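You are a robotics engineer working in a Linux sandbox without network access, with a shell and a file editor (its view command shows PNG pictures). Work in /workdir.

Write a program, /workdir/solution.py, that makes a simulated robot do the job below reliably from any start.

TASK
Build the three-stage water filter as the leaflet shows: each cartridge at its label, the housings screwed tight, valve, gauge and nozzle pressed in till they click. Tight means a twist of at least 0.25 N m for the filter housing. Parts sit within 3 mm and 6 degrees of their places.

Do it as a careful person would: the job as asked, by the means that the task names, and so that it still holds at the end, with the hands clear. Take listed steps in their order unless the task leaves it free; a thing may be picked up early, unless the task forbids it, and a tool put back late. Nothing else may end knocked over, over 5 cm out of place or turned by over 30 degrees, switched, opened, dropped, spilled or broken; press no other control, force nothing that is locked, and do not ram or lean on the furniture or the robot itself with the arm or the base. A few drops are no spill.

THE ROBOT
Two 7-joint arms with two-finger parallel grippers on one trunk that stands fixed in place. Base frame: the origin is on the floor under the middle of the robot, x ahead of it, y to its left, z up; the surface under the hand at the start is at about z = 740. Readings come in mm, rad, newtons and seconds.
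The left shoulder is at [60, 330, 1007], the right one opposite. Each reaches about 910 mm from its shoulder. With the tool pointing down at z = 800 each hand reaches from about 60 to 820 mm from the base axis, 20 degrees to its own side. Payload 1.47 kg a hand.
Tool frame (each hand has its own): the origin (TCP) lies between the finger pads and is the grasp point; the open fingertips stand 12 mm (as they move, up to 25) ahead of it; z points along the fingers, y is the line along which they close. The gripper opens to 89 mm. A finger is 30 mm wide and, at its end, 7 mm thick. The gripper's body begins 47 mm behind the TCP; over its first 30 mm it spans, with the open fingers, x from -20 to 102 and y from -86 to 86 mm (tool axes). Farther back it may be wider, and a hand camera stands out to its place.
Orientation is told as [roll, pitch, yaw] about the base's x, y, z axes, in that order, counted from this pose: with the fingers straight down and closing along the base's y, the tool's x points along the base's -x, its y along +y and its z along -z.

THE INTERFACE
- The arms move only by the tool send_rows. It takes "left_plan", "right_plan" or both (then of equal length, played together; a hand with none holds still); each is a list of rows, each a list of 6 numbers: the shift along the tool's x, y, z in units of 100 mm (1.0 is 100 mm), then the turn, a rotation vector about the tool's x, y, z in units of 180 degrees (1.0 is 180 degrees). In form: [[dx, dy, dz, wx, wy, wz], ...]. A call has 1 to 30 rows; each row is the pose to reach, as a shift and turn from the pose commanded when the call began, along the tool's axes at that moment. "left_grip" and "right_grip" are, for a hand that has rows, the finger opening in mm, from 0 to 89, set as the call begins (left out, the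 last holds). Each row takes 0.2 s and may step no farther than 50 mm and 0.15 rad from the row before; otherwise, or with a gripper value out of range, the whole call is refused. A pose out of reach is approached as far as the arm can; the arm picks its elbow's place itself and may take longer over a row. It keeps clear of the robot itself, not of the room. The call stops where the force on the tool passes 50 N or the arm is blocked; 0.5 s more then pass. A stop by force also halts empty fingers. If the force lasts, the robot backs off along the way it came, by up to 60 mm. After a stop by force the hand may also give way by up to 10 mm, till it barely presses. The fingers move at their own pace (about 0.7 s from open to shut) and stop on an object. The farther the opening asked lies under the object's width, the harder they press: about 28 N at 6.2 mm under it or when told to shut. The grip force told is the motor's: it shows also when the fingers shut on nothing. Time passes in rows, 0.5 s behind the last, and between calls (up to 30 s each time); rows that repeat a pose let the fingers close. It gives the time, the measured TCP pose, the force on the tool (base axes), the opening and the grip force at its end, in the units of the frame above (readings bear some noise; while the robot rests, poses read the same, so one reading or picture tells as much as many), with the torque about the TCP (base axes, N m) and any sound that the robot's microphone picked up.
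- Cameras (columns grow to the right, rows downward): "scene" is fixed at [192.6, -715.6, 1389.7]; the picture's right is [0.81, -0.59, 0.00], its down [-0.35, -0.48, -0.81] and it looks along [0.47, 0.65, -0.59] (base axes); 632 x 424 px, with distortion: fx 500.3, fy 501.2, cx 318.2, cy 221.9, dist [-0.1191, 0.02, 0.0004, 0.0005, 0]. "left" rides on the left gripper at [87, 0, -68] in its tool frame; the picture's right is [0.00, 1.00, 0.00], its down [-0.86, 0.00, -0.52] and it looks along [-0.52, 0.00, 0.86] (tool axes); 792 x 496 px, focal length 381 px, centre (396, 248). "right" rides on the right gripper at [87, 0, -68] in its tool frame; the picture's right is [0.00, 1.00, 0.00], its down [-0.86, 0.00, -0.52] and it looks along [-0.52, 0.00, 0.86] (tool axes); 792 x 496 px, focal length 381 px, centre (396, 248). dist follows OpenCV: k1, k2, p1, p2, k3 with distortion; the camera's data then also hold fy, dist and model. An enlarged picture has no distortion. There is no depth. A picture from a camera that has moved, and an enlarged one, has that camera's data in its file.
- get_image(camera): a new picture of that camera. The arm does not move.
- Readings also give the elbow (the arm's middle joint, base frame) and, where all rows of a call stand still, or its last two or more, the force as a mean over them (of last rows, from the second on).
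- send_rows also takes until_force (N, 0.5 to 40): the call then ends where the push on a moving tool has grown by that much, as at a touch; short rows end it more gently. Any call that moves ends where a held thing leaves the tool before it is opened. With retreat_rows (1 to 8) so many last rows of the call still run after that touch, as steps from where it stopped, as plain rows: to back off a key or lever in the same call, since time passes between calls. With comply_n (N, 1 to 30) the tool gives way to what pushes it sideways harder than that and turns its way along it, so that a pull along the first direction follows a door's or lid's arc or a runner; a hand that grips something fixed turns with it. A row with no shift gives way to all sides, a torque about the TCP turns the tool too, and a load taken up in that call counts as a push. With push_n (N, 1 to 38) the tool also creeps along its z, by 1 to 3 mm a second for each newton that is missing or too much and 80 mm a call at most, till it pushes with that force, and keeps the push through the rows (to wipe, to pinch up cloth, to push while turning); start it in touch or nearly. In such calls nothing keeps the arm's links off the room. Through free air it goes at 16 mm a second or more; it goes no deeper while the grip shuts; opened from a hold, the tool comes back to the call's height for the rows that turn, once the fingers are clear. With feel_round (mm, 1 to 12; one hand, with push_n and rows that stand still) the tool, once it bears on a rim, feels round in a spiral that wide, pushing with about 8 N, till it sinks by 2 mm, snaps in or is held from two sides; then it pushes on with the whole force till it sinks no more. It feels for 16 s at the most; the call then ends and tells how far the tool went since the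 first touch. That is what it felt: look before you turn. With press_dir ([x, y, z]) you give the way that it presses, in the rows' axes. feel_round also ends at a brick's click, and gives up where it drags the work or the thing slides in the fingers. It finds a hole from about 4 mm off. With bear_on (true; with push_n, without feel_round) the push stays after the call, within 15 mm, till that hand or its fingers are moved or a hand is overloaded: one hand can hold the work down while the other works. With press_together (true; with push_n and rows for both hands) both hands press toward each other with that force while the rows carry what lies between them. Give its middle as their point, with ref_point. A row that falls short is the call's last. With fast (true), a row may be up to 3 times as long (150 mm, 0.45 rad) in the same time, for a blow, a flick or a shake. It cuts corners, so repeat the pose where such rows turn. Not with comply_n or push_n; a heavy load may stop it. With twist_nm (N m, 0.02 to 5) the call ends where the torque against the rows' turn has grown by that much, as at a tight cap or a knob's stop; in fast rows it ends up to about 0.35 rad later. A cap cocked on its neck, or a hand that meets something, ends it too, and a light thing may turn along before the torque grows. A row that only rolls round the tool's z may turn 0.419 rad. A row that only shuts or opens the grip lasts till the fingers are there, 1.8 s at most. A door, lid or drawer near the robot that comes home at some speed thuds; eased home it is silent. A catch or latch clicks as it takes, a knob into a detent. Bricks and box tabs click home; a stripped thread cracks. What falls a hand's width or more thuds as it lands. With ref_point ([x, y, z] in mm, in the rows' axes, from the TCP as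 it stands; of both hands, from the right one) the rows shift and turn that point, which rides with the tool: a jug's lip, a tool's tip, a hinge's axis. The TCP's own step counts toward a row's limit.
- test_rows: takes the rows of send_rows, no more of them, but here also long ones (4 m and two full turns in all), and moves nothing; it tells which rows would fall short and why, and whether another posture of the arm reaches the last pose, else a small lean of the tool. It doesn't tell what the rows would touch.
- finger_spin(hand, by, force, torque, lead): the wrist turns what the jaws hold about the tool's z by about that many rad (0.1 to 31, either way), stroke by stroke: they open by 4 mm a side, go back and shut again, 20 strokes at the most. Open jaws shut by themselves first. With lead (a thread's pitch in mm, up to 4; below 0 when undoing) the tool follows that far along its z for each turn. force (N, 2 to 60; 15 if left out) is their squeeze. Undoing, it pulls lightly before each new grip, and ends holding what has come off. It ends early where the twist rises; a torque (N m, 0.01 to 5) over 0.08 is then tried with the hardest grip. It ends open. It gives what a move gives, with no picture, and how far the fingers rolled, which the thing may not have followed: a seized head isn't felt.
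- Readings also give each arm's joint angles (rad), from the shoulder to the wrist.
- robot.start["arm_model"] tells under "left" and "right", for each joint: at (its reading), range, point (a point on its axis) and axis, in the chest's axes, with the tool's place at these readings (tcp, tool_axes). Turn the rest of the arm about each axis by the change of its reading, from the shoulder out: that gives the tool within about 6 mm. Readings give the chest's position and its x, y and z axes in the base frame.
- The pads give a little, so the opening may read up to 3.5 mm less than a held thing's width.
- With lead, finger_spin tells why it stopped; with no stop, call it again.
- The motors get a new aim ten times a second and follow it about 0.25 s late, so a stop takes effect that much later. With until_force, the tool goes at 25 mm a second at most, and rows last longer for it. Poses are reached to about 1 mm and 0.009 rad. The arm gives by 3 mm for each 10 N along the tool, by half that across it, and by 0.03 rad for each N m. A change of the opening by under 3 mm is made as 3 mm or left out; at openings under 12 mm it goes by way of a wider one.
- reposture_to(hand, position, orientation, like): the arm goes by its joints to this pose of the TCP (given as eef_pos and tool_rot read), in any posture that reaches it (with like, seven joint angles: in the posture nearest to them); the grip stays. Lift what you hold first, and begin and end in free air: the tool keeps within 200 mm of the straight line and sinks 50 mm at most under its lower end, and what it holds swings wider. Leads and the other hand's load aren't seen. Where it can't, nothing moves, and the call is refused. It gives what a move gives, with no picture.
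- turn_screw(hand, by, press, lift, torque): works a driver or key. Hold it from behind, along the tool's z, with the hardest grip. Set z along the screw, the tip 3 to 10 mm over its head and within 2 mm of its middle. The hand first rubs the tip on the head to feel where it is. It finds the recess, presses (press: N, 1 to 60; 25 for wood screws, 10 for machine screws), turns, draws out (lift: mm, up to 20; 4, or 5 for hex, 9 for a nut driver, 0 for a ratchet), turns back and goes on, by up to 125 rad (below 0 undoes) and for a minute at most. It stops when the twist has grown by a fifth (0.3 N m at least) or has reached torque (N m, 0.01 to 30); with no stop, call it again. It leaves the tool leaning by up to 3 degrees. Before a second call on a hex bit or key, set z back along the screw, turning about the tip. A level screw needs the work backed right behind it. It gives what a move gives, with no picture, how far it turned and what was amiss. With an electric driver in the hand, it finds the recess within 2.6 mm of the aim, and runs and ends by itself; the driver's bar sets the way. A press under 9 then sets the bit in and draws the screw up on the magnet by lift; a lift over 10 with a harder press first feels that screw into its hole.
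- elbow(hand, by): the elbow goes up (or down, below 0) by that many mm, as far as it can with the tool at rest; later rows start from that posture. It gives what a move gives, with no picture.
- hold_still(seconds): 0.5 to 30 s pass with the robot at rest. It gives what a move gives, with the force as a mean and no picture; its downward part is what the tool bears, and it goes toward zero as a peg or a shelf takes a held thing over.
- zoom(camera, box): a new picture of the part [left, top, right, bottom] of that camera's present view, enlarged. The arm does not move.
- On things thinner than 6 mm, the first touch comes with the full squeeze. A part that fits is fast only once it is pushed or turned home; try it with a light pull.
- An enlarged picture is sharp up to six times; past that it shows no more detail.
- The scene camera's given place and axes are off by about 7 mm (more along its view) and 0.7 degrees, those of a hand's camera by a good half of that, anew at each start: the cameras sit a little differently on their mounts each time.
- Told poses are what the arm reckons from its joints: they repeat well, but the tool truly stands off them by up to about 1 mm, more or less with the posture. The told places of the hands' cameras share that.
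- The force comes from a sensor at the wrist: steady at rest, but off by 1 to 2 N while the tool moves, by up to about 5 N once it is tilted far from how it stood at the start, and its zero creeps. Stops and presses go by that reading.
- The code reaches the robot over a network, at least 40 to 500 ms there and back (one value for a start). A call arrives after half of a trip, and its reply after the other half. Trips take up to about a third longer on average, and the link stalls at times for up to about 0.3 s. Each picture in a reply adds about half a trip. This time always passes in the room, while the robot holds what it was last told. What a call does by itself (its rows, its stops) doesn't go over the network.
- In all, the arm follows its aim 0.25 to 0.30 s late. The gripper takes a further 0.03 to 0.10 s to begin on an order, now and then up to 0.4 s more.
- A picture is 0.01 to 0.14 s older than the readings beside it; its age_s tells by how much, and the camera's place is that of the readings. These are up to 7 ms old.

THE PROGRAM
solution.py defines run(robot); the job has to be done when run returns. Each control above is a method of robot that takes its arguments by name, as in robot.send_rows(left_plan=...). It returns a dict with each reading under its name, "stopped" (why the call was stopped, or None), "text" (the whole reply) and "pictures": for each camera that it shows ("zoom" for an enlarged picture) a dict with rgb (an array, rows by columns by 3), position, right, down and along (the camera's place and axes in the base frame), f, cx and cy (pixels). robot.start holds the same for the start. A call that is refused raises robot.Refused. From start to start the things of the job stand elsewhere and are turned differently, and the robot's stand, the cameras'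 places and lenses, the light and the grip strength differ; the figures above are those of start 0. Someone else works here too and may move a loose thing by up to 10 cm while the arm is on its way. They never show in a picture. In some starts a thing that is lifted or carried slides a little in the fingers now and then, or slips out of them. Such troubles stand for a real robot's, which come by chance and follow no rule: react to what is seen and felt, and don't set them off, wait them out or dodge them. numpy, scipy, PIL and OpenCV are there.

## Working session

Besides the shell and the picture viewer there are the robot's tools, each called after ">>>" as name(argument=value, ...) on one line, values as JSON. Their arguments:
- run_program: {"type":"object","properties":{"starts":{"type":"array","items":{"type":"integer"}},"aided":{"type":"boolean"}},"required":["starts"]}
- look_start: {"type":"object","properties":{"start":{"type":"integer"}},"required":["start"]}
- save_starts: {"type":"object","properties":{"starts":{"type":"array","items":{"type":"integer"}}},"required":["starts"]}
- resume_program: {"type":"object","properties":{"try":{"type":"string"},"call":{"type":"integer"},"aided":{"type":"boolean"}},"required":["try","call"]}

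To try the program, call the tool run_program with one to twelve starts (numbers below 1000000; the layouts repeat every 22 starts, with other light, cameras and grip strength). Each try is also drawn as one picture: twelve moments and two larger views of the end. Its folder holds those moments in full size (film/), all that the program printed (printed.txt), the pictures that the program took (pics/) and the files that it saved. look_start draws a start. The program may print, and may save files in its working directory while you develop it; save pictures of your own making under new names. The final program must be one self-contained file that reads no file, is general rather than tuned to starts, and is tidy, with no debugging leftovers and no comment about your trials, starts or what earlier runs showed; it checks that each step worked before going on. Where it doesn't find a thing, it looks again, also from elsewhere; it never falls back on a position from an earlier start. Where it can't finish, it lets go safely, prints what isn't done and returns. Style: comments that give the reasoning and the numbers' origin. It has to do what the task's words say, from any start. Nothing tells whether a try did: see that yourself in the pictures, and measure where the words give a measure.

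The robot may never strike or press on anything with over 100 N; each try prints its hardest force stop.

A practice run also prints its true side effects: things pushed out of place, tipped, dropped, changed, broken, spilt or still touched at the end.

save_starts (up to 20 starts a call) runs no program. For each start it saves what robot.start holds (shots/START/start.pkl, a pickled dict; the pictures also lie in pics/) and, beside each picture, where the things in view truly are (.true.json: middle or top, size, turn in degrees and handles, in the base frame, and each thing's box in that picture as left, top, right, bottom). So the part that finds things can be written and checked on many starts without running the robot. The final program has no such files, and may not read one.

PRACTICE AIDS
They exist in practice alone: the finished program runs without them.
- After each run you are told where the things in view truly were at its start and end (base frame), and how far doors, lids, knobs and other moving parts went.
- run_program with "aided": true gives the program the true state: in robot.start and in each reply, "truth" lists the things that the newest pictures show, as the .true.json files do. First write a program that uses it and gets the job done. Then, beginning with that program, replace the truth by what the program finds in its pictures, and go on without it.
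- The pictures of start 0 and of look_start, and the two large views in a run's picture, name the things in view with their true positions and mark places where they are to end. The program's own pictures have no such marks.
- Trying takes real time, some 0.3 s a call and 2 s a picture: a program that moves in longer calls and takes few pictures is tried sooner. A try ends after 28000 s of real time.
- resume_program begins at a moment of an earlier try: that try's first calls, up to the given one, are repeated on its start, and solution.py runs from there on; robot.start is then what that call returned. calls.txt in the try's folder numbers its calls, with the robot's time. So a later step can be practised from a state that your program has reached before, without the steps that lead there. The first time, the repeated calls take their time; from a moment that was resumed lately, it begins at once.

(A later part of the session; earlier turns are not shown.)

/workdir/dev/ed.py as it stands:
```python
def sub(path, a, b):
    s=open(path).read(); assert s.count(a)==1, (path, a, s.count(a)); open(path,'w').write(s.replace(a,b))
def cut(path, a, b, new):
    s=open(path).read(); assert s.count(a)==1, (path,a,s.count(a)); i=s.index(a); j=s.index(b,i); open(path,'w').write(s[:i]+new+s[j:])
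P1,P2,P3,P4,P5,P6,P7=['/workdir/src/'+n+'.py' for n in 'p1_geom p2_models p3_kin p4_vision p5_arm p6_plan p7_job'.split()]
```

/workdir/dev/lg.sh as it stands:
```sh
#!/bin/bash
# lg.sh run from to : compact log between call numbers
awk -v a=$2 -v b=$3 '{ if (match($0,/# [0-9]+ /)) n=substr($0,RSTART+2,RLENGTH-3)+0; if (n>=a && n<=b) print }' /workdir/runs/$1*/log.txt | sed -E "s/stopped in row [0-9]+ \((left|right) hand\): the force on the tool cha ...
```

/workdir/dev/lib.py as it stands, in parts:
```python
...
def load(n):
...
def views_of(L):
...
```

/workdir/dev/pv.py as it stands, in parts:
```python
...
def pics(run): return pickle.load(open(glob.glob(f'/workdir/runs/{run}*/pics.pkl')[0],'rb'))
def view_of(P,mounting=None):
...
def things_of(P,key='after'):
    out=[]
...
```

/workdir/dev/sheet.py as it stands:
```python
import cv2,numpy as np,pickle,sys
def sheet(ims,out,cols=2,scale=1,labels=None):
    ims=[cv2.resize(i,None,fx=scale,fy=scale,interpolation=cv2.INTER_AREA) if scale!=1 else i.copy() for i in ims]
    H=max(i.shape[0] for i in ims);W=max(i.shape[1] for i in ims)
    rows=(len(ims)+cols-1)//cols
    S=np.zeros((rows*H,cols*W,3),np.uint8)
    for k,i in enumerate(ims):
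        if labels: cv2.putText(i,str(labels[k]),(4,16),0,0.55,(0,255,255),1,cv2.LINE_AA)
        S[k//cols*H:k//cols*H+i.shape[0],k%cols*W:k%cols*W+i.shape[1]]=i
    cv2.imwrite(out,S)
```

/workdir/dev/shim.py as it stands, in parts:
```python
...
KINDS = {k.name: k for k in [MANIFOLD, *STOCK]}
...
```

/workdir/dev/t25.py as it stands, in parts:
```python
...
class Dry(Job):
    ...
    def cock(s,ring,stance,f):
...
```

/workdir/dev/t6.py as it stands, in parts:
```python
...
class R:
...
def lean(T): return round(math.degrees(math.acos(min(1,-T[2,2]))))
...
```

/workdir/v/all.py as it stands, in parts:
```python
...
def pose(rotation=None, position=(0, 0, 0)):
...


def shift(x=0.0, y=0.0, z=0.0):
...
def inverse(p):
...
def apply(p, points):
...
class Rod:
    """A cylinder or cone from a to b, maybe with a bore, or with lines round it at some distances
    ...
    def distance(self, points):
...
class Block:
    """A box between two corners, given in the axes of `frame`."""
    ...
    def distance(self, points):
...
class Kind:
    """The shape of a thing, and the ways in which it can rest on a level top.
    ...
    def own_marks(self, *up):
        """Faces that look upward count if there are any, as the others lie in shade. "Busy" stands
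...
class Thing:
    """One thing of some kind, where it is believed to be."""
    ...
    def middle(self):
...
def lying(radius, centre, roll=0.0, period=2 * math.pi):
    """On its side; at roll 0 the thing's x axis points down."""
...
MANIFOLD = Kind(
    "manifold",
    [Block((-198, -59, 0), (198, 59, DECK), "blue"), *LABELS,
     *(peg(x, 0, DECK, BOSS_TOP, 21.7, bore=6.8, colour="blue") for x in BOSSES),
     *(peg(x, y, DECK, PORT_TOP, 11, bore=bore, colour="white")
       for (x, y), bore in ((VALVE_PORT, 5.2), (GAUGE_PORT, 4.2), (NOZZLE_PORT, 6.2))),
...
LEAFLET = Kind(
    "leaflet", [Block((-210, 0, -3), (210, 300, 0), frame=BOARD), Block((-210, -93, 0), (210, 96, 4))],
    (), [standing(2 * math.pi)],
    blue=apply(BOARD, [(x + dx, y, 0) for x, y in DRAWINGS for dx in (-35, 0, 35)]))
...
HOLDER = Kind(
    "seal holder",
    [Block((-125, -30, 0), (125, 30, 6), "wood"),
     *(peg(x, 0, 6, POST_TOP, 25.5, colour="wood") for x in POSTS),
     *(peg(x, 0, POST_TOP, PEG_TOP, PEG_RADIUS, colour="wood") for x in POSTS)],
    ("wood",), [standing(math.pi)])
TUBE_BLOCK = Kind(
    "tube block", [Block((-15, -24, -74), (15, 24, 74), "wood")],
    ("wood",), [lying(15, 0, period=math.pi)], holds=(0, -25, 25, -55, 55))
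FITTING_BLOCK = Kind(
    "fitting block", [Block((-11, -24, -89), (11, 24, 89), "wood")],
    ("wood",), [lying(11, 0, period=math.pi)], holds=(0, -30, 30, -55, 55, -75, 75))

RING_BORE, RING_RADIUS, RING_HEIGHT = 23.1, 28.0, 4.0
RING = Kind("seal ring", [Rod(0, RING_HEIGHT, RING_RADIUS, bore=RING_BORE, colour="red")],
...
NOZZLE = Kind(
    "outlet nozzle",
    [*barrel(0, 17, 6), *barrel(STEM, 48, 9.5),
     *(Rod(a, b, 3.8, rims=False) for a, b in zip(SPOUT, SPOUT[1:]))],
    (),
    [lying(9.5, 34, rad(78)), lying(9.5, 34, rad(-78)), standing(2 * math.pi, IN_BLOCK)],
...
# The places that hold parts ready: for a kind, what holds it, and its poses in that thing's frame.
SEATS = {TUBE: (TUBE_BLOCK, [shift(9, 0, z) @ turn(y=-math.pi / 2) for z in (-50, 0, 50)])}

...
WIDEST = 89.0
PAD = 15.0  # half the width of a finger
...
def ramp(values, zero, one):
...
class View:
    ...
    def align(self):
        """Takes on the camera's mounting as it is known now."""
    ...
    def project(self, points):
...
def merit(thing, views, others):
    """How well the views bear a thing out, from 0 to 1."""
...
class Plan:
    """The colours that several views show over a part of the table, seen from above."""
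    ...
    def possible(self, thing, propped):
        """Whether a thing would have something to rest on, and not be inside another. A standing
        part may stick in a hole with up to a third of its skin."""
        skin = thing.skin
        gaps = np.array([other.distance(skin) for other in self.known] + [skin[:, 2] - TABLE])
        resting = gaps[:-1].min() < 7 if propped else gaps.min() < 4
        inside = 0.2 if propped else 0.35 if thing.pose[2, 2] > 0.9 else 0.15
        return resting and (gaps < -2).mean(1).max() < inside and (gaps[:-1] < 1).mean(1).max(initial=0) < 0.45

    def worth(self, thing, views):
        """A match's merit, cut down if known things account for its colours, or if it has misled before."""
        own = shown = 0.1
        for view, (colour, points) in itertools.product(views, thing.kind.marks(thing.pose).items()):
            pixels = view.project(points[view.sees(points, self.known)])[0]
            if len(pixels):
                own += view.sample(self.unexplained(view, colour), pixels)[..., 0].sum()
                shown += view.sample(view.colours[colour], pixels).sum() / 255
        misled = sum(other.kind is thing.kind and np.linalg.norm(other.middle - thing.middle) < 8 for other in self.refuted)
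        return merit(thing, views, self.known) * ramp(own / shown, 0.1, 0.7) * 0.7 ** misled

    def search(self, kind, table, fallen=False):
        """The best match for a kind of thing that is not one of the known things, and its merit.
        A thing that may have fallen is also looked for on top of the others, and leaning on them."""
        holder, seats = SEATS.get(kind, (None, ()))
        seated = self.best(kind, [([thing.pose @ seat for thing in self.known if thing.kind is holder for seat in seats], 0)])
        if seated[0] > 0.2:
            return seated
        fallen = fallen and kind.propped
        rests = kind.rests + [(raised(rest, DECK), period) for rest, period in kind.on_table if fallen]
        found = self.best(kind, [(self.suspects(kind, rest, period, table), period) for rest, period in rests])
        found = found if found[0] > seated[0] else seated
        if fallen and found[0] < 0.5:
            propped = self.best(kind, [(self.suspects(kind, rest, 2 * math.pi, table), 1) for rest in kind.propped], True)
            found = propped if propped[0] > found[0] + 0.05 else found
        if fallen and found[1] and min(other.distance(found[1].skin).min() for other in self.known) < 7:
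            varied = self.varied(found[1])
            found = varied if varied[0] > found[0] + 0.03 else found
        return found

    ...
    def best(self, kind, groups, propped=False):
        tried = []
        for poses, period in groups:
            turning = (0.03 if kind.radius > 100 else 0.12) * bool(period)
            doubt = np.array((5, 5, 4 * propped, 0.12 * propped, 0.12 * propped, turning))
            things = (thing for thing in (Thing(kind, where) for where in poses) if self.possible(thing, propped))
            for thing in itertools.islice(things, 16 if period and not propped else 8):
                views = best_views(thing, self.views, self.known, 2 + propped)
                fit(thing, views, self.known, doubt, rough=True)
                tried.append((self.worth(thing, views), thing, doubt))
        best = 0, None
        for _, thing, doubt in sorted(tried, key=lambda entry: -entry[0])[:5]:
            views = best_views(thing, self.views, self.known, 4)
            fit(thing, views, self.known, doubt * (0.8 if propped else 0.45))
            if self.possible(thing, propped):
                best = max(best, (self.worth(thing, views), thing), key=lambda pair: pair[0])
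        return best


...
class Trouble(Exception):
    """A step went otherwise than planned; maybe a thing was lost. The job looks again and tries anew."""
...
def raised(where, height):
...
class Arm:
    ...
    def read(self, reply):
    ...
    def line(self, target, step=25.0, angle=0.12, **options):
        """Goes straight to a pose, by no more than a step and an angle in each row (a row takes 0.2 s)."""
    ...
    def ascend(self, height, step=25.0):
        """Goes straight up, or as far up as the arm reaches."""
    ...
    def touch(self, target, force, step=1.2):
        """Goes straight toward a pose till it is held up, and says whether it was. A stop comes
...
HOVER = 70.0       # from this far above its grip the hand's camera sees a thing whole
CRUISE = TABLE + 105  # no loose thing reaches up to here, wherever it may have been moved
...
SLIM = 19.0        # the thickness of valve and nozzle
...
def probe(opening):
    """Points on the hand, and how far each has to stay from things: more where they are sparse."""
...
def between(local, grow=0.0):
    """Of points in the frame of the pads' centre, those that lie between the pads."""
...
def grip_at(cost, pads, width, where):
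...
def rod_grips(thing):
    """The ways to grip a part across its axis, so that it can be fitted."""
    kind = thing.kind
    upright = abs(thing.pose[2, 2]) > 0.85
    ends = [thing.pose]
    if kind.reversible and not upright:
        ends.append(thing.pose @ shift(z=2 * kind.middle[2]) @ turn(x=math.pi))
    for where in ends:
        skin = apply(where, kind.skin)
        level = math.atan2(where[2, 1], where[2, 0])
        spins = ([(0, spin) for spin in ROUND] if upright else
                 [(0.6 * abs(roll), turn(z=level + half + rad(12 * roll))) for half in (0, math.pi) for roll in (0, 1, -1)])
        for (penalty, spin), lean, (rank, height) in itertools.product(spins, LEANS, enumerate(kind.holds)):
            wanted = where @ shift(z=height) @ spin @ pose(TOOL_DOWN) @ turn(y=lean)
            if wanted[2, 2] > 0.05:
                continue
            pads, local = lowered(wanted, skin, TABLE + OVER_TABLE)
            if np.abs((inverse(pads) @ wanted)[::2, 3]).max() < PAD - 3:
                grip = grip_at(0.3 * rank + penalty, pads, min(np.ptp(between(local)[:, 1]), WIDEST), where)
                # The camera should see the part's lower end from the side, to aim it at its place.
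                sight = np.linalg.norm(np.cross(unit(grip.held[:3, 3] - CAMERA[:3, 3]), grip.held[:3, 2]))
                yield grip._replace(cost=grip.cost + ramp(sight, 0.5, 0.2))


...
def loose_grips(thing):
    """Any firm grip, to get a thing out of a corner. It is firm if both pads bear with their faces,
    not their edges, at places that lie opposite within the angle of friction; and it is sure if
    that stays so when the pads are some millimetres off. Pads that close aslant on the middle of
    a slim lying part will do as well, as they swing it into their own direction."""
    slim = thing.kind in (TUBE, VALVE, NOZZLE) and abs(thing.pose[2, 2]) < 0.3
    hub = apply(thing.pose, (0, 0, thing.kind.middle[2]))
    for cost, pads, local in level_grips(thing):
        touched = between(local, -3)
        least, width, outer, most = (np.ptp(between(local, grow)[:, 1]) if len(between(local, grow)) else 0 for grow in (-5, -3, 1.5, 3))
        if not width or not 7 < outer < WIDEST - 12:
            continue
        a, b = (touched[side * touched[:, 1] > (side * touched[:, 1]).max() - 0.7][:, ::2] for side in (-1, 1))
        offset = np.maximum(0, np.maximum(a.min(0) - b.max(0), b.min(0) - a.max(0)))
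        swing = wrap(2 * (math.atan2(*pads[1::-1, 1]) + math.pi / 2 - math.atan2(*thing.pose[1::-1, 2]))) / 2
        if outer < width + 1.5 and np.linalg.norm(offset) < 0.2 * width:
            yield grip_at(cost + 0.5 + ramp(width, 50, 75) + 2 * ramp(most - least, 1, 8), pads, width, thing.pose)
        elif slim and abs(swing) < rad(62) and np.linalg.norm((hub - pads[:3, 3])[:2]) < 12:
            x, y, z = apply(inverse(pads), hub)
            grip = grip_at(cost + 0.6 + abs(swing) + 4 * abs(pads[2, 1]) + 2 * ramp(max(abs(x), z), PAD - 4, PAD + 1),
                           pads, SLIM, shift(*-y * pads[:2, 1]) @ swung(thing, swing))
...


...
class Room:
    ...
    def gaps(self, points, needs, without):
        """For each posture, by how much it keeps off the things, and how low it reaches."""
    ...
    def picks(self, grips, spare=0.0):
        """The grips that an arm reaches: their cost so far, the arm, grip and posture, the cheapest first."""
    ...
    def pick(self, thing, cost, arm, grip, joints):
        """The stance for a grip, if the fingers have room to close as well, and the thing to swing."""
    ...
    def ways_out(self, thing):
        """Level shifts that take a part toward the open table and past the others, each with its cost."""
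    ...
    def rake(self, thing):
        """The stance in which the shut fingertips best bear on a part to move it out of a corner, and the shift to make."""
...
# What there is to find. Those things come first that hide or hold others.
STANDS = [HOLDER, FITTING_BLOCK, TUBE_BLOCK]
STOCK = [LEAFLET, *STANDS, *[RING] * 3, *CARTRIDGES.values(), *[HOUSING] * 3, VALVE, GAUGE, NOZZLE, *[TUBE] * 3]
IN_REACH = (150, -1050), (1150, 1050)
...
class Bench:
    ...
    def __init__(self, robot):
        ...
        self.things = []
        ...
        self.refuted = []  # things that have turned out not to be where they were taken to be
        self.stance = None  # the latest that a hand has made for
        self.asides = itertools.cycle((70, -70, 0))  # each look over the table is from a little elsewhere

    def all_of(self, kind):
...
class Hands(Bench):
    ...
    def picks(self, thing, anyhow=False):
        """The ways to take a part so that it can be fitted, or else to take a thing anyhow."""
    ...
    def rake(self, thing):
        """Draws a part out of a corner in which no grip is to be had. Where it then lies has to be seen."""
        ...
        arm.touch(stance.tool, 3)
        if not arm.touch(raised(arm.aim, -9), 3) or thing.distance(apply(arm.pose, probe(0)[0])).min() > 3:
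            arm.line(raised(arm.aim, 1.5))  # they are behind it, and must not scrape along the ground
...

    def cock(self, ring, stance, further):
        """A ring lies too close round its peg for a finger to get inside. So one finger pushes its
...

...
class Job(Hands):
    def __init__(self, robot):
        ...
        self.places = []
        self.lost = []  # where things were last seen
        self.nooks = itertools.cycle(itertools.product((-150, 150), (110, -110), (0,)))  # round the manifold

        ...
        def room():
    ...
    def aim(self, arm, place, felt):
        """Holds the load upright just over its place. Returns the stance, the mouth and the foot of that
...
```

```bash
cd /workdir; cat > dev/t70.py <<'E'
exec(open('/workdir/dev/pv.py').read().split("\nif __name__")[0])
L=pics('057_start128')
for i in (117,121,125,129,133,137,145,149,153,157,164):
    P=L[i]; t=[t for t in things_of(P) if t.kind is NOZZLE]
    tr=[x for j in range(i-3,i+1) for x in (L[j]['truth'] or []) if x['name']=='outlet nozzle']
    print(i,P['call'],t and (t[0].middle.round(1),t[0].pose[:3,2].round(2),t[0].pose[:3,0].round(2)), tr and {k:tr[-1][k] for k in ('centre','yaw','tilt')})
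E
python3 dev/t70.py; cat dev/lib.py | head -40; cat dev/t1.py; sed -n 770,776p runs/057_start128/calls.txt | cut -c1-150
```

```text
117 758 (array([ 640.6, -108.3,  817.3]), array([0., 0., 1.]), array([ 0., -1.,  0.])) {'centre': [710.0, -20.0, 747.0], 'yaw': -160.0, 'tilt': 90}
121 775 (array([711.1, -21. , 747.4]), array([ 0.42, -0.91,  0.  ]), array([-0.89, -0.41, -0.21])) {'centre': [710.0, -20.0, 747.0], 'yaw': -160.0, 'tilt': 90}
125 797 (array([713.3, -19.6, 747.4]), array([ 0.32, -0.95,  0.  ]), array([-0.93, -0.32, -0.21])) {'centre': [710.0, -20.0, 747.0], 'yaw': -160.0, 'tilt': 90}
129 817 (array([709.3, -19.3, 747.4]), array([ 0.3 , -0.95,  0.  ]), array([-0.93, -0.29, -0.21])) {'centre': [710.0, -20.0, 747.0], 'yaw': -160.0, 'tilt': 90}
133 838 (array([716.3, -21.5, 747.4]), array([ 0.39, -0.92,  0.  ]), array([-0.9 , -0.38, -0.21])) {'centre': [713.0, -23.0, 747.0], 'yaw': -155.0, 'tilt': 90}
137 860 (array([ 591.2, -186. ,  766.1]), array([ 0.02, -0.77, -0.64]), array([ 0.98, -0.13,  0.18])) {'centre': [710.0, -10.0, 747.0], 'yaw': -160.0, 'tilt': 90}
145 883 (array([711.6, -12.1, 760.2]), array([ 0.34, -0.86, -0.37]), array([-0.94, -0.34, -0.08])) {'centre': [710.0, -10.0, 747.0], 'yaw': -160.0, 'tilt': 90}
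149 909 (array([713.5,  -3.7, 738. ]), array([-0.23,  0.97,  0.02]), array([-0.71, -0.15, -0.69])) {'centre': [710.0, -10.0, 747.0], 'yaw': -160.0, 'tilt': 90}
153 937 (array([709.2, -12.2, 759.1]), array([ 0.4 , -0.81, -0.44]), array([-0.89, -0.45,  0.01])) {'centre': [710.0, -10.0, 747.0], 'yaw': -160.0, 'tilt': 90}
157 958 (array([715.9,  -9. , 739.2]), array([ 0.25, -0.96,  0.1 ]), array([-0.43, -0.2 , -0.88])) {'centre': [710.0, -10.0, 747.0], 'yaw': -160.0, 'tilt': 90}
164 985 (array([717.8,  -7. , 739.2]), array([ 0.31, -0.95,  0.1 ]), array([-0.42, -0.23, -0.88])) {'centre': [710.0, -10.0, 747.0], 'yaw': -160.0, 'tilt': 90}
import sys,pickle,time,glob,os
sys.path.insert(0,'/workdir/dev')
from sheet import sheet
PARTS=sorted(glob.glob('/workdir/src/p*.py'))
exec(compile(''.join(open(p).read() for p in PARTS),'/workdir/v/all.py','exec')); open('/workdir/v/all.py','w').write(''.join(open(p).read() for p in PARTS))
np.set_printoptions(precision=2,suppress=True,linewidth=170)
def load(n):
    L=pickle.load(open(f'/workdir/data/s{n}.pkl','rb')); T={}
    for l in L:
        for t in l[4] or []: T[(t['name'],tuple(t['centre']))]=t
    return L[:-1],L[-1][3],list(T.values())
class FakeArm:
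    def __init__(s,h): s.name=h; s.mounting=np.eye(4)
def views_of(L):
    arms={h:FakeArm(h) for h in('left','right')}; V=[]
    for tag,h,p,r,_ in L:
        a=arms[h]; a.pose=pose(Rotation.from_euler('xyz',r[h+'_tool_rot']).as_matrix()@TOOL_DOWN,r[h+'_eef_pos']); a.opening=r[h+'_grip_width']
        v=View(p,a); v.tag=tag; v.rgb=p['rgb']; V.append(v)
    return arms,V
def draw(v,things,crop=None,zoom=1):
    im=np.ascontiguousarray(v.rgb[...,::-1]).copy()
    if zoom!=1: im=cv2.resize(im,None,fx=zoom,fy=zoom,interpolation=cv2.INTER_CUBIC)
    for t in things:
        e=Edges(t,v,[o for o in things if o is not t]); d,w=e.nearest(3)
        for u,dd,ww in zip(e.pixels,d,w):
            u=(u+.5)*zoom-.5; cv2.circle(im,(int(u[0]*16),int(u[1]*16)),14,(0,255,0) if ww>.4 and abs(dd)<1.5 else (255,0,255),-1,cv2.LINE_AA,4)
    if crop is not None:
        c=(v.project(np.array([crop[0]]))[0][0]*zoom).astype(int); h=crop[1]
        im=cv2.copyMakeBorder(im,2*h,2*h,2*h,2*h,0); c=np.clip(c,-h,np.array(v.size)*zoom+h-1).astype(int)+2*h; im=im[c[1]-h:c[1]+h,c[0]-h:c[0]+h].copy()
    return im
exec(open('/workdir/dev/lib.py').read())
ORDER=[LEAFLET,HOLDER,FITTING_BLOCK,TUBE_BLOCK,RING,RING,RING,*CARTRIDGES.values(),HOUSING,HOUSING,HOUSING,VALVE,GAUGE,NOZZLE,TUBE,TUBE,TUBE]
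def world(n,verbose=True):
    t0=time.time(); L,st,T=load(n); arms,V=views_of(L); S=[v for v in V if v.tag=='survey']
    LOW,HIGH=(150,-1050),(1150,1050)
    P=Plan(S,[],LOW,HIGH); table=P.table(); m,M=P.search(MANIFOLD,table); s=f'{n}: M {m:.2f}'
    calibrate(list(arms.values()),M,V); s+=f' -> {M.pose[:2,3].round(1)} {math.degrees(yaw_of(M.pose)):.1f} {edge_share(M,V,[]):.2f}'
    known=[M]
    for k in ORDER:
        m,t=Plan(S,known,LOW,HIGH).search(k,table)
        if t is None: s+=f' {k.name[:6]}:NONE'; continue
        known.append(t); c=[np.linalg.norm(np.array(x['centre'])-t.middle) for x in T if x['name']==k.name]
        e=min(c) if c else -1
        s+=f' {k.name[0]}{k.name.split()[-1][0]}{100*m:.0f}'+(f'({e:.0f}!)' if e>3 else '')
    if os.environ.get('FALSE'): s+='\n     false:'+''.join(f' {k.name[0]}{k.name.split()[-1][0]}{100*Plan(S,known,LOW,HIGH).search(k,table)[0]:.0f}' for k in dict.fromkeys(ORDER))
    print(s,f'{time.time()-t0:.0f}s',flush=True)
    pickle.dump(([(t.kind.name,t.pose) for t in known],table,{h:a.mounting for h,a in arms.items()}),open(f'/workdir/data/w{n}.pkl','wb'))
    return V,known
if __name__=='__main__':
    for n in map(int,sys.argv[1:]): V,known=world(n)
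    sheet([draw(v,known) for v in (V[2],V[6],V[8],V[-1])],'/workdir/v/a.png',cols=2,scale=1)
770 1750.5 s reposture_to
771 1752.1 s reposture_to
772 1752.2 s get_image
773 1754.6 s reposture_to
774 1756.9 s reposture_to
775 1757.0 s get_image
776 1788.6 s send_rows
```

```bash
cd /workdir; dev/lg.sh 057_start118 185 240 | head -70; dev/lg.sh 057_start128 50 62
```

```text
 # 185 389s R send 4 {u: 2} [ 604.3 -207.1 812. ] F [0.2 0.6 0.5] w 4.5 TOUCH
 # 186 390s R send 1 [ 604.3 -207.1 812. ] F [0.1 0.7 0.3] w 4.5 
 # 187 391s R send 1 {g: 20.0} [ 604.3 -206.9 812.5] F [0. 1. 1.2] w 20.1 
 # 188 394s R send 7 [ 603.9 -207.2 882.7] F [0.2 0.7 0. ] w 20.1 
 # 189 picture 39 right insert
 > seen_at seal ring
 < seen_at merit 0.66 err [-0.6 -0.5 17. ] tilt 0/0 yaw 90/65.0
== call 189 t 394 cpu 52
> prepare
 > take inlet valve
 > come_to inlet valve
 # 190 413s R send 1 [ 604.7 -207.2 897.4] F [0.2 0.3 0.3] w 20.1 
 # 192 417s L send 1 {g: 37.32} [ 249.9 480.1 1129.9] F [-0.1 -0.2 0.2] w 37.5 
 # 197 426s L send 3 [ 264.9 -198.6 1082.6] F [ 0. -0.1 0.3] w 37.5 
 # 198 429s L send 3 [ 274.3 -229.6 1041.5] F [-0.3 -0.2 0.2] w 37.5 
 # 199 430s L send 3 [ 280.1 -244.3 1017.6] F [-0.3 -0.1 0.1] w 37.5 ['left hand out of reach, approached as far as the arm can: row 2 (row 2: the arm would meet the other arm; short by 7.0 mm and 0.0 rad)']
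Trying again, as the left arm falls short of its goal.
> recover
 # 200 431s L send 1 {g: 51.5} [ 279.9 -244.2 1017.7] F [-0.2 -0.1 0. ] w 51.6 
 # 206 443s R send 1 {g: 89.0} [ 329.7 -157.8 980.4] F [ 0.1 0.7 -0.3] w 88.8 
 # 211 449s R send 3 [ 227.4 -470.9 1072.9] F [0.1 0.6 0. ] w 88.8 
 # 212 451s R send 3 [ 208.4 -452.5 1025.2] F [0.1 0.3 0. ] w 88.8 
 # 213 452s R send 3 [ 196.3 -428.6 989. ] F [ 0.3 0.4 -0.2] w 88.8 
 # 214 454s R send 3 [ 193.7 -402.9 963.4] F [0. 0.5 0. ] w 88.8 
 # 215 456s R send 4 [ 201.5 -381.2 947.1] F [-0.1 0.2 0.1] w 88.8 
 # 218 458s R send 1 [ 201.2 -381.1 952.3] F [ 0. 0.7 -0.2] w 88.8 
 # 219 459s R send 1 [ 201.8 -381.1 957.1] F [-0.1 0.7 -0.3] w 88.8 
 # 220 460s R send 1 [ 202.1 -381.1 962.2] F [ 0. 1. -0.4] Tz -0.05 w 88.8 
 # 221 461s R send 1 [ 202. -380.7 967. ] F [-0.2 0.4 -0.4] Tz -0.05 w 88.8 
 # 222 462s R send 1 [ 201.7 -381.2 972.2] F [-0.1 0.6 0. ] w 88.8 
 > take_stock
 < take_stock missing []
> prepare
 > take inlet valve
 > come_to inlet valve
 # 231 502s L send 1 {g: 78.42} [ 250.5 479.4 1130.3] F [-0.1 -0.1 0. ] w 78.9 
 # 234 510s L send 3 [ 351. -294.6 836.9] F [ 0.1 -0.3 0.1] w 78.9 
 # 235 picture 44 left come_to
 gone? leaflet True moved 0.0 
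Trying again, as the leaflet seems not to be where it was.
> recover
 # 236 512s L send 1 {g: 89.0} [ 351.2 -294.5 837.1] F [ 0.1 -0.4 0.2] w 88.8 
 # 237 514s L send 2 [ 351.2 -295.7 881.4] F [ 0.4 -0.3 0.6] w 88.8 
> take_stock
< take_stock missing []
== 0 seal ring call 50 t 72 cpu 25
> take seal ring
 > come_to seal ring
 # 53 105s R send 1 {g: 20.0} [ 249.9 -479.7 1129.5] F [ 0.1 -0.1 -0.1] w 19.5 
 # 56 110s R send 2 [ 694.7 -198.4 863.1] F [0.2 0.4 0.7] w 19.5 
 # 57 picture 16 right come_to
 gone? outlet nozzle True moved 0.0 err [ 0. 0.3 -0.7] tilt 0/0 yaw -93/-90.0
Trying again, as the outlet nozzle seems not to be where it was.
> recover
 # 58 113s R send 1 {g: 33.5} [ 695.5 -197.7 862.5] F [0. 0.4 0.6] w 33.7 
 # 59 114s R send 2 [ 694.7 -197.2 906.6] F [-0.1 0. -0.1] w 33.7 
 # 61 118s R send 1 {g: 89.0} [ 695. -298.5 980.3] F [0.1 0.3 0.1] w 88.8 
```

```bash
cd /workdir; cp -r src src_057; cat dev/t51.py; python3 - <<'E'
exec(open('/workdir/dev/pv.py').read().split("\nif __name__")[0])
# where are the holes of the blocks?
L=pics('057_start128')
for i,k,h in ((134,FITTING_BLOCK,11),(120,TUBE_BLOCK,15),(118,TUBE_BLOCK,15)):
    P=L[i]; v=view_of(P); t=[t for t in things_of(P) if t.kind is k][0]
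    print([x for x in P['truth'] if 'block' in x['name']])
    g=np.array([[(-h,y,z) for z in np.arange(-100,100,0.25)] for y in np.arange(-30,30,0.25)])
    im=cv2.remap(v.rgb,np.float32(v.project(apply(t.pose,g))[0]),None,cv2.INTER_LINEAR)
    m=np.uint8(im.mean(2)<0.55*np.median(im.mean(2))); n,lab,st,c=cv2.connectedComponentsWithStats(m)
    print(k.name,[((c[j]*0.25-(100,30)).round(1),round(math.sqrt(st[j,4]/math.pi)*.25,1)) for j in range(1,n) if 200<st[j,4]<4000])
E
```

```text
"""replays the searches of recoveries: t51.py run kindword... ; true merit with the thing taken out, and the best false one"""
exec(open('/workdir/dev/pv.py').read().split("\nif __name__")[0])
def groups(run):
    L=pics(run); log=open(glob.glob(f'/workdir/runs/{run}*/log.txt')[0]).read().split('\n'); out=[]; cur=None
    for l in log:
        if l.strip().startswith('> recover'): cur=[]
        m=re.search(r'picture (\d+) \w+ pictures_from',l)
        if m and cur is not None: cur.append(int(m.group(1)))
        if '< take_stock' in l and cur: out.append(cur); cur=[]
        if l.startswith(('> take ','==','> seat','> tight','> prep','> insert')): cur=None
    return L,out
def err(t,T):
    c=[np.linalg.norm(np.array(x['centre'])-t.middle) for x in T if x['name']==t.kind.name]; return min(c) if c else -1
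def table_of(run): return pickle.load(open(sorted(glob.glob(f'/workdir/runs/{run}*/state*.pkl'))[0],'rb'))['table']
if __name__=='__main__':
  run=sys.argv[1]; L,G=groups(run); table=table_of(run)
  for g in G:
    V=[view_of(L[i]) for i in g]; T=[t for i in g for t in L[i]['truth'] or []]; known=things_of(L[g[-1]],'before')
    c=np.mean([v.eye+v.frame[:3,2]*360 for v in V[:4]],0)[:2]; box=(c-260,c+260) if len(V)<8 else IN_REACH; s=''
    for k in dict.fromkeys(STOCK):
        if not any(w in k.name for w in sys.argv[2:]): continue
        K=list(known)
        for _ in range(2):
            m,t=Plan(V,K,*box).search(k,table,True); e=err(t,T) if t else -1; s+=f' | {k.name.split()[-1]} {m:.2f} e{e:.1f}'+(f' {t.middle.round()} t{math.degrees(tilt_of(t.pose)):.0f}' if t else '')
            if not 0<=e<8: break
            K.append(t)
    print(g[0],len(g),s,flush=True)
[{'name': 'fitting block', 'centre': [783.0, -67.0, 751.0], 'size': [48.0, 178.0, 22.0], 'yaw': -177.0, 'tilt': 0, 'foot_top_z': [740.0, 762.0]}]
fitting block [(array([-65. ,  -0.2]), 6.5), (array([65.2, -0.1]), 5.4), (array([ 0.1, -0.2]), 4.4)]
[]
tube block [(array([-48.3,  -0.8]), 7.4), (array([ 1.9, -0.8]), 7.6), (array([52.3, -0.7]), 7.4)]
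[]
tube block [(array([ 86.5, -26.3]), 8.5), (array([-49.3,  -0.5]), 7.6), (array([ 0.7, -0.2]), 7.6), (array([50.7,  0.1]), 7.4)]
```

```bash
cd /workdir; python3 - <<'E'
exec(open('/workdir/dev/ed.py').read())
sub(P2,'''TUBE_BLOCK = Kind(
    "tube block", [Block((-15, -24, -74), (15, 24, 74), "wood")],
''','''TUBE_HOLES = (-50, 0, 50)
TUBE_BLOCK = Kind(
    "tube block", [Block((-15, -24, -74), (15, 24, 74), "wood"), *(Rod((-15, 0, z), (-14, 0, z), 7.4) for z in TUBE_HOLES)],
''')
sub(P2,'''    "fitting block", [Block((-11, -24, -89), (11, 24, 89), "wood")],
''','''    "fitting block",
    [Block((-11, -24, -89), (11, 24, 89), "wood"), *(Rod((-11, 0, z), (-10, 0, z), r) for z, r in ((-65, 5.9), (0, 4.4), (65, 5.9)))],
''')
sub(P2,"for z in (-50, 0, 50)])}","for z in TUBE_HOLES])}")
sub(P6,'''            if np.abs((inverse(pads) @ wanted)[::2, 3]).max() < PAD - 3:
                grip = grip_at(0.3 * rank + penalty, pads, min(np.ptp(between(local)[:, 1]), WIDEST), where)
''','''            if np.abs((inverse(pads) @ wanted)[::2, 3]).max() < PAD - 3:
                grip = grip_at(0.3 * rank + penalty, pads, min(np.ptp(between(local)[:, 1]), WIDEST), where)
                if kind is NOZZLE and grip.width > SLIM + 0.5:  # a finger on its spout would tip it
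                    continue
''')
sub(P6,"not 7 < outer < WIDEST - 12:","not 7 < outer < WIDEST - 7:")
sub(P4,'''        return resting and (gaps < -2).mean(1).max() < inside and (gaps[:-1] < 1).mean(1).max(initial=0) < 0.45
''','''        return (resting and gaps[-1].min() > -6 and (gaps < -2).mean(1).max() < inside
                and (gaps[:-1] < 1).mean(1).max(initial=0) < 0.45)
''')
E
export OMP_NUM_THREADS=1; (time python3 dev/t51.py 057_start128 nozzle) > v/t51.txt 2>&1 &
OMP_NUM_THREADS=1 timeout 560 python3 dev/t1.py 0 1 2 3 4 5 6 7 8 9 10 11 12 13 14 15 16 17 18 19 20 21; cat v/t51.txt
```

```text
0: M 0.38 -> [640.1 -29.8] -90.0 0.72 ll55 sh49 fb80 tb48 sr71 sr69 sr69 sc72 cc44 rc78 fh48 fh47 fh42 iv45 pg70 on55 ct25 ct23 ct16(34!) 26s
1: M 0.43 -> [640.8  70.3] -90.0 0.71 ll56 sh56 fb72 tb50 sr77 sr76 sr73 sc67 cc45 rc67 fh54 fh50 fh50 iv44 pg59 on46 ct46 ct31 ct23 27s
2: M 0.58 -> [ 640.4 -130.2] -90.0 0.73 ll56 sh55 fb83 tb55 sr76 sr73 sr73 sc66 cc42 rc76 fh54 fh48 fh41 iv48 pg35 on61 ct37 ct35 ct30 24s
3: M 0.58 -> [639.1 -30.2] -90.1 0.70 ll56 sh67 fb80 tb58 sr84 sr84 sr82 sc72 cc45 rc65 fh55 fh53 fh52 iv46 pg74 on26 ct39 ct39 ct22 25s
4: M 0.44 -> [640.4 -30. ] -90.0 0.78 ll60 sh64 fb78 tb54 sr84 sr82 sr82 sc65 cc48 rc65 fh57 fh55 fh55 iv50 pg66 on52 ct38 ct37 ct32 25s
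5: M 0.35 -> [639.9 -30. ] -90.0 0.68 ll56 sh63 fb77 tb53 sr83 sr82 sr81 sc61 cc38 rc56 fh46 fh45 fh44 iv45 pg67 on54 ct38 ct37 ct34 27s
6: M 0.46 -> [640.1 -80.7] -90.1 0.75 ll56 sh58 fb75 tb54 sr83 sr81 sr80 sc66 cc42 rc75 fh54 fh54 fh52 iv49 pg67 on49(4!) ct37 ct33 ct22 26s
7: M 0.30 -> [ 640.6 -130.4] -90.0 0.76 ll56 sh66 fb83 tb63 sr86 sr85 sr85 sc60 cc52 rc78 fh52 fh51 fh49 iv51 pg29 on57 ct41 ct24 ct21(7!) 25s
8: M 0.63 -> [ 609.3 -319.7] 90.0 0.76 ll59 sh62 fb81 tb59 sr87 sr84 sr81 sc63 cc55 rc78 fh61 fh58 fh52 iv49 pg75 on48 ct32 ct31 ct26(6!) 20s
9: M 0.49 -> [639.7 -30.6] -90.0 0.75 ll60 sh61 fb77 tb53 sr80 sr78 sr76 sc65 cc46 rc69 fh56 fh51 fh49 iv49 pg70 on50 ct31 ct28 ct25 22s
10: M 0.50 -> [640.7 -31. ] -90.0 0.69 ll59 sh60 fb82 tb49 sr79 sr79 sr77 sc69 cc40 rc68 fh52 fh48 fh47 iv32(3!) pg69 on46 ct28 ct27 ct21 25s
11: M 0.47 -> [640.  -80.3] -90.0 0.73 ll57 sh50 fb80 tb51 sr72 sr70 sr69 sc65 cc42 rc77 fh55 fh55 fh42 iv44 pg67 on54 ct36 ct28 ct18(30!) 25s
12: M 0.40 -> [639.5  69.2] -90.1 0.76 ll60 sh63 fb69 tb59 sr84 sr83 sr82 sc67 cc46 rc77 fh49 fh47 fh46 iv48 pg73 on36 ct54 ct49 ct42 23s
13: M 0.36 -> [640.2  70.1] -90.0 0.74 ll57 sh52 fb75 tb44 sr76 sr75 sr74 sc63 cc41 rc63 fh56 fh53 fh49 iv48 pg64 on53 ct39 ct34 ct27 22s
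14: M 0.43 -> [640.7  19.9] -90.0 0.74 ll62 sh58 fb86 tb46 sr83 sr81 sr81 sc64 cc35 rc74 fh58 fh58 fh54 iv45 pg72 on53 ct45 ct39 ct37 22s
15: M 0.40 -> [639.8 -30.5] -90.0 0.75 ll60 sh62 fb79 tb53 sr80 sr79 sr77 sc65 cc39 rc65 fh50 fh48 fh47 iv42 pg31 on50 ct34 ct28 ct26 22s
16: M 0.27 -> [640.5 -30.1] -89.9 0.75 ll59 sh60 fb72 tb54 sr80 sr78 sr78 sc70 cc49 rc74 fh60 fh55 fh48 iv51 pg69 on54 ct37 ct33 ct30 22s
17: M 0.48 -> [639.8 -29.8] -90.0 0.71 ll53 sh48 fb76 tb41 sr72 sr72 sr72 sc65 cc45 rc78 fh50 fh47 fh45 iv45 pg66 on50 ct30 ct26 ct16 22s
18: M 0.41 -> [640.5  69.1] -90.0 0.76 ll65 sh64 fb74 tb56 sr83 sr82 sr81 sc64 cc48 rc68 fh57 fh51 fh50 iv51 pg78 on49 ct54 ct29 ct25 21s
19: M 0.58 -> [639.7 -30.3] -90.0 0.72 ll57 sh60 fb81 tb53 sr76 sr75 sr73 sc72 cc44 rc71 fh45 fh43 fh41 iv46 pg68 on52 ct31 ct19 ct17 23s
20: M 0.39 -> [640.   69.8] -90.0 0.77 ll57 sh67 fb77 tb57 sr87 sr84 sr82 sc70 cc47 rc75 fh58 fh51 fh48 iv50 pg76 on60 ct49 ct41 ct33 21s
21: M 0.56 -> [639.1 -30.1] -90.0 0.68 ll57(3!) sh51 fb78 tb47 sr71 sr68 sr65 sc57 cc37 rc59 fh53 fh42 fh40 iv40 pg67 on39 ct27 ct26 ct17 22s
17 4  | nozzle 0.07 e149.6 [ 628. -128.  777.] t90
105 7  | nozzle 0.25 e0.9 [ 782. -128.  788.] t0 | nozzle 0.07 e138.1 [ 645. -116.  777.] t90
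118 4  | nozzle 0.46 e1.3 [711. -21. 747.] t90 | nozzle 0.09 e93.6 [646. -81. 777.] t90
122 4  | nozzle 0.44 e3.6 [714. -20. 747.] t90 | nozzle 0.07 e101.7 [653. -98. 777.] t90
126 4  | nozzle 0.48 e1.4 [711. -20. 747.] t90 | nozzle 0.21 e203.1 [ 598. -188.  766.] t55
130 4  | nozzle 0.50 e3.7 [716. -21. 747.] t90 | nozzle 0.16 e224.8 [ 585. -208.  747.] t90
134 4  | nozzle 0.50 e0.8 [711.  -9. 747.] t90 | nozzle 0.61 e209.5 [ 590. -180.  771.] t130
139 7  | nozzle 0.47 e0.9 [711. -10. 747.] t90 | nozzle 0.06 e162.0 [ 599. -124.  777.] t90
146 4  | nozzle 0.44 e4.5 [714.  -8. 747.] t90 | nozzle 0.07 e120.7 [605. -61. 777.] t90
150 4  | nozzle 0.48 e1.0 [709.  -9. 747.] t90 | nozzle 0.22 e248.1 [617. 217. 786.] t118
154 4  | nozzle 0.44 e4.5 [714.  -8. 747.] t90 | nozzle 0.07 e145.0 [ 630. -127.  777.] t90
161 4  | nozzle 0.17 e233.3 [ 596. -213.  750.] t71

real	4m42.383s
user	4m38.736s
sys	0m0.245s
```

```bash
cd /workdir; sed 's#/workdir/src/#/workdir/src_057/#' dev/lib.py > v/lib_old.py; sed "s#/workdir/dev/lib.py#/workdir/v/lib_old.py#; s#/workdir/data/w#/workdir/v/w#" dev/t1.py > v/t1_old.py; export OMP_NUM_THREADS=1; python3 v/t1_old.py 0 7 > v/o1.txt & python3 v/t1_old.py 8 11; wait; cat v/o1.txt
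```

```text
8: M 0.63 -> [ 609.3 -319.7] 90.0 0.76 ll59 sh62 fb79 tb60 sr87 sr84 sr81 sc63 cc55 rc78 fh61 fh58 fh52 iv49 pg75 on48 ct60 ct53 ct49 20s
11: M 0.47 -> [640.  -80.3] -90.0 0.73 ll57 sh50 fb78 tb52 sr72 sr70 sr69 sc65 cc42 rc77 fh55 fh55 fh42 iv44 pg67 on54 ct44 ct36 ct36 21s
0: M 0.38 -> [640.1 -29.8] -90.0 0.72 ll55 sh49 fb77 tb49 sr71 sr69 sr69 sc72 cc44 rc78 fh48 fh47 fh42 iv45 pg70 on55 ct42 ct40 ct31 23s
7: M 0.30 -> [ 640.6 -130.4] -90.0 0.76 ll56 sh66 fb81 tb65 sr86 sr85 sr85 sc60 cc52 rc78 fh52 fh51 fh49 iv51 pg29 on57 ct63 ct56 ct55 21s
```

```bash
cd /workdir; python3 - <<'E'
exec(open('/workdir/dev/ed.py').read())
cut(P2,'TUBE_HOLES = ','RING_BORE,','''TUBE_HOLES = (-50, 0, 50)


def drilled_block(name, height, length, holes, holds):
    """The rims of the holes, each a place and a radius, tell a block's ends from those of its shadow."""
    solids = [Block((-height / 2, -24, -length / 2), (height / 2, 24, length / 2), "wood"),
              *(Rod((-height / 2, 0, z), (1 - height / 2, 0, z), radius, colour="wood") for z, radius in holes)]
    return Kind(name, solids, ("wood",), [lying(height / 2, 0, period=math.pi)], holds)


TUBE_BLOCK = drilled_block("tube block", 30, 148, [(z, 7.4) for z in TUBE_HOLES], (0, -25, 25, -55, 55))
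FITTING_BLOCK = drilled_block("fitting block", 22, 178, ((-65, 5.9), (0, 4.4), (65, 5.9)), (0, -30, 30, -55, 55, -75, 75))

''')
sub(P4,'''        misled = sum(other.kind is thing.kind and np.linalg.norm(other.middle - thing.middle) < 8 for other in self.refuted)
        return merit(thing, views, self.known) * ramp(own / shown, 0.1, 0.7) * 0.7 ** misled
''','''        misled = sum(ramp(np.linalg.norm(other.middle - thing.middle), 35, 20) for other in self.refuted if other.kind is thing.kind)
        return merit(thing, views, self.known) * ramp(own / shown, 0.1, 0.7) * 0.72 ** min(misled, 2)
''')
sub(P7,'''        self.lost = []  # where things were last seen
''','')
sub(P7,'''        self.stance = None  # the latest that a hand has made for
''','''        self.lost = []  # where missing things were last seen
        self.stance = None  # the latest that a hand has made for
''')
cut(P7,'''        if not arm.touch(raised(arm.aim, -9), 3) or thing.distance''','''    def cock(self''','''        if arm.touch(raised(arm.aim, -9), 3) and thing.distance(apply(arm.pose, probe(0)[0])).min() < 3:
            # On its back they hold by friction, for which 4 N are some ten times its weight.
            arm.line(shift(*way) @ arm.aim, 3, push_n=4, press_dir=(-arm.aim[2, :3]).tolist())
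        else:
            arm.line(raised(arm.aim, 1.5))  # they are behind it, and must not scrape along the ground
            arm.touch(shift(*way) @ arm.aim, 12, 2.5)
        arm.ascend(HOVER, 10)
        self.things.remove(thing)
        self.lost.append(thing.middle)
        raise Trouble(f"the {thing.kind.name} had to be raked out of a corner")

''')
E
cat > dev/t71.py <<'E'
exec(open('/workdir/dev/t25.py').read().split("\nif __name__")[0])
L=pickle.load(open('/workdir/runs/057_start128/pics.pkl','rb')); j=Job(R(18))
for k,q,f in L[129]['after']: t=Thing(KINDS[k],q); t.fitted=f; j.things.append(t)
j.manifold=j.things[0]; j.room.cruise=CRUISE; t=j.all_of(NOZZLE)[0]
j.all_of(FITTING_BLOCK)[0].pose=[q for k,q,f in L[137]['after'] if k=='fitting block'][0]
t0=time.time(); pk=j.picks(t,True); print(len(pk),time.time()-t0); ok=[(p[2],s) for p in pk for s in [j.room.pick(t,*p)] if s]; print(len(ok),time.time()-t0)
for g,s in ok[:8]: print(round(s.cost,1),s.arm.name,lean(s.tool),g.width,g.swing,s.opening,s.tool[:3,3])
for c,w in sorted(j.room.ways_out(t),key=lambda e:e[0]): print(round(c,2),w)
st,way=j.room.rake(t); print(st.cost,st.arm.name,lean(st.tool),st.tool[:3,:2].T,apply(st.tool,(0,0,25))-t.middle,way,time.time()-t0)
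E
export OMP_NUM_THREADS=1; python3 dev/t71.py > v/o1.txt 2>&1 & python3 dev/t1.py 0 7 8 11 17 19 10 21; wait; cat v/o1.txt
```

```text
0: M 0.38 -> [640.1 -29.8] -90.0 0.72 ll55 sh49 fb79 tb48 sr71 sr69 sr69 sc72 cc44 rc78 fh48 fh47 fh42 iv45 pg70 on55 ct42 ct40 ct31 23s
7: M 0.30 -> [ 640.6 -130.4] -90.0 0.76 ll56 sh66 fb82 tb59 sr86 sr85 sr85 sc60 cc52 rc78 fh52 fh51 fh49 iv51 pg29 on57 ct63 ct59 ct55 22s
8: M 0.63 -> [ 609.3 -319.7] 90.0 0.76 ll59 sh62 fb56(13!) tb58 sr87 sr84 sr81 sc63 cc55 rc78 fh61 fh58 fh52 iv49 pg75 on48 ct60 ct54 ct49 18s
11: M 0.47 -> [640.  -80.3] -90.0 0.73 ll57 sh50 fb79 tb49 sr72 sr70 sr69 sc65 cc42 rc77 fh55 fh55 fh42 iv44 pg67 on54 ct44 ct37 ct36 19s
17: M 0.48 -> [639.8 -29.8] -90.0 0.71 ll53 sh48 fb75 tb41 sr72 sr72 sr72 sc65 cc45 rc78 fh50 fh47 fh45 iv45 pg66 on50 ct43 ct38 ct37 20s
19: M 0.58 -> [639.7 -30.3] -90.0 0.72 ll57 sh60 fb81 tb36(15!) sr76 sr75 sr73 sc72 cc44 rc71 fh45 fh43 fh41 iv46 pg68 on52 ct48 ct44 ct36 21s
10: M 0.50 -> [640.7 -31. ] -90.0 0.69 ll59 sh60 fb84 tb31(16!) sr79 sr79 sr77 sc69 cc40 rc68 fh52 fh48 fh47 iv32(3!) pg69 on43 ct60 ct39(6!) ct37(6!) 23s
21: M 0.56 -> [639.1 -30.1] -90.0 0.68 ll57(3!) sh51 fb79 tb46 sr71 sr68 sr65 sc57 cc37 rc59 fh53 fh42 fh40 iv40 pg67 on39 ct44 ct37 ct29 24s
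1172 2.5180909633636475
0 9.72774863243103
0.98 [ 15.   -25.98   0.  ]
1.02 [ 0. 60.  0.]
1.02 [ -0. -60.   0.]
1.11 [15.   25.98  0.  ]
1.41 [12.99  7.5   0.  ]
1.41 [12.99 -7.5   0.  ]
1.46 [15.  0.  0.]
2.2579895809128034 right 20 [[ 1.   -0.    0.  ]
 [ 0.   -0.94 -0.34]] [ 12.79 -20.12  11.5 ] [ 15.   -25.98   0.  ] 21.31864857673645
```

```bash
cd /workdir; cat > dev/t72.py <<'E'
# stands only, with several seeds for the marks
exec(open('/workdir/dev/lib.py').read())
import numpy.random as npr
_rng=npr.default_rng
for n in map(int,sys.argv[1:]):
    L,st,T=load(n); arms,V=views_of(L); S=[v for v in V if v.tag=='survey']
    K,table,m=pickle.load(open(f'/workdir/data/w{n}.pkl','rb'))
    for h,a in arms.items(): a.mounting=m[h]
    for v in V: v.align()
    s=f'{n}:'
    for seed in range(4):
        npr.default_rng=lambda x:_rng(seed); Kind.own_marks.cache_clear()
        known=[Thing(MANIFOLD,K[0][1]),Thing(LEAFLET,K[1][1])]
        for k in STANDS:
            w,t=Plan(S,known,*IN_REACH).search(k,table); known.append(t)
            e=min([np.linalg.norm(np.array(x['centre'])-t.middle) for x in T if x['name']==k.name],default=-1)
            s+=f' {k.name[0]}{100*w:.0f}'+(f'({e:.0f}!)' if e>3 else '?' if e<0 else '')
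        s+=' |'
    print(s,flush=True)
E
export OMP_NUM_THREADS=1; python3 dev/t72.py 8 10 19 > v/o1.txt 2>&1 & python3 dev/t72.py 0 1 17; wait; cat v/o1.txt
python3 - <<'E'
exec(open('/workdir/dev/ed.py').read())
sub(P4,"            doubt = np.array((5, 5, 4 * propped,","            aside = 9 if kind.radius > 70 else 5  # colour tells little of how far along its length a long thing lies\n            doubt = np.array((aside, aside, 4 * propped,")
E
echo; python3 dev/t72.py 8 10 19 > v/o1.txt 2>&1 & python3 dev/t72.py 0 1 17; wait; cat v/o1.txt
```

```text
0: s49 f79 t48 | s48 f79 t49 | s49 f79 t47 | s50 f80 t34(8!) |
1: s56 f71 t33(3!) | s54 f71 t50 | s56 f70 t48 | s56 f72 t48 |
17: s48 f75 t41 | s48 f77 t43 | s50 f77 t41 | s48 f76 t25(16!) |
8: s62 f56(13!) t58? | s60 f81 t58? | s62 f82 t56? | s62 f81 t55? |
10: s60 f84 t31(16!) | s59 f84 t50 | s61 f82 t47 | s60 f83 t31(16!) |
19: s60 f81 t36(15!) | s59 f81 t54 | s61 f81 t36(14!) | s60 f81 t50 |

0: s49 f79 t48 | s48 f79 t49 | s49 f79 t47 | s49 f80 t46 |
1: s56 f71 t50 | s54 f71 t50 | s56 f70 t48 | s56 f72 t48 |
17: s48 f75 t41 | s49 f77 t43 | s50 f77 t41 | s48 f76 t25(16!) |
8: s62 f56(13!) t58? | s60 f81 t58? | s62 f82 t56? | s61 f81 t55? |
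10: s60 f82 t48 | s59 f84 t50 | s60 f82 t47 | s60 f83 t46 |
19: s60 f81 t52 | s59 f81 t54 | s61 f81 t50 | s60 f81 t50 |
```

```bash
cd /workdir; python3 - <<'E'
exec(open('/workdir/dev/ed.py').read())
sub(P4,"            aside = 9 if kind.radius > 70 else 5  # colour tells little of how far along its length a long thing lies\n            doubt = np.array((aside, aside, 4 * propped,","            doubt = np.array((5, 5, 4 * propped,")
sub(P4,'''        found = found if found[0] > seated[0] else seated
''','''        found = found if found[0] > seated[0] else seated
        if found[1] and kind in STANDS:  # their even colour tells little of how far along their length they lie
            way = found[1].pose[:3, 0 if kind is HOLDER else 2]
            slid = self.best(kind, [([shift(*step * way) @ found[1].pose for step in (-20, -10, 10, 20)], 1)])
            found = slid if slid[0] > found[0] else found
''')
sub(P7,"STANDS = [HOLDER, FITTING_BLOCK, TUBE_BLOCK]\n","")
sub(P2,'''(0, -30, 30, -55, 55, -75, 75))
''','''(0, -30, 30, -55, 55, -75, 75))
STANDS = [HOLDER, FITTING_BLOCK, TUBE_BLOCK]
''')
E
export OMP_NUM_THREADS=1; python3 dev/t72.py 8 10 19 2 3 4 5 6 7 9 11 > v/o1.txt 2>&1 & python3 dev/t72.py 0 1 17 12 13 14 15 16 18 20 21; wait; cat v/o1.txt
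```

```text
0: s49 f79 t48 | s48 f79 t49 | s49 f79 t47 | s50 f80 t46 |
1: s56 f71 t50 | s54 f71 t50 | s56 f70 t48 | s56 f72 t48 |
17: s49 f75 t41 | s49 f77 t43 | s50 f77 t41 | s49 f76 t39 |
12: s63 f69 t57 | s61 f68 t60 | s65 f68 t56 | s63 f68 t56 |
13: s52 f76 t43 | s51 f76 t43 | s54 f74 t41 | s51 f78 t39 |
14: s58 f84 t45 | s58 f85 t45 | s59 f85 t43 | s58 f85 t43 |
15: s62 f79 t51 | s61 f79 t52 | s63 f79 t50 | s62 f79 t49 |
16: s60 f72 t52 | s60 f72 t55 | s61 f74 t52 | s60 f71 t51 |
18: s64 f73 t53 | s62 f75 t56 | s63 f74 t53 | s64 f75 t51 |
20: s67 f79 t56 | s66 f79 t58 | s66 f77 t53 | s66 f79 t54 |
21: s51 f79 t46 | s51 f79 t47 | s52 f78 t45 | s51 f79 t45 |
8: s62 f81 t58? | s60 f81 t58? | s62 f82 t56? | s62 f81 t55? |
10: s60 f84 t48 | s59 f84 t50 | s61 f82 t47 | s60 f83 t46 |
19: s60 f81 t52 | s59 f81 t54 | s61 f81 t50 | s60 f81 t50 |
2: s55 f83 t54 | s54 f83 t55 | s55 f83 t55 | s54 f83 t52 |
3: s67 f78 t57 | s66 f79 t58 | s67 f79 t54 | s66 f79 t54 |
4: s64 f74 t53 | s62 f75 t56 | s64 f76 t51 | s64 f76 t52 |
5: s63 f78 t52 | s62 f78 t53 | s63 f77 t49 | s63 f77 t50 |
6: s58 f73 t52 | s56 f74 t55 | s58 f74 t53 | s57 f75 t52 |
7: s66 f82 t59 | s64 f82 t62 | s67 f83 t60 | s66 f82 t60 |
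9: s61 f78 t51 | s58 f78 t54 | s60 f78 t50 | s59 f78 t50 |
11: s51? f79 t49 | s50? f79 t51 | s51? f80 t50 | s50? f80 t47 |
```

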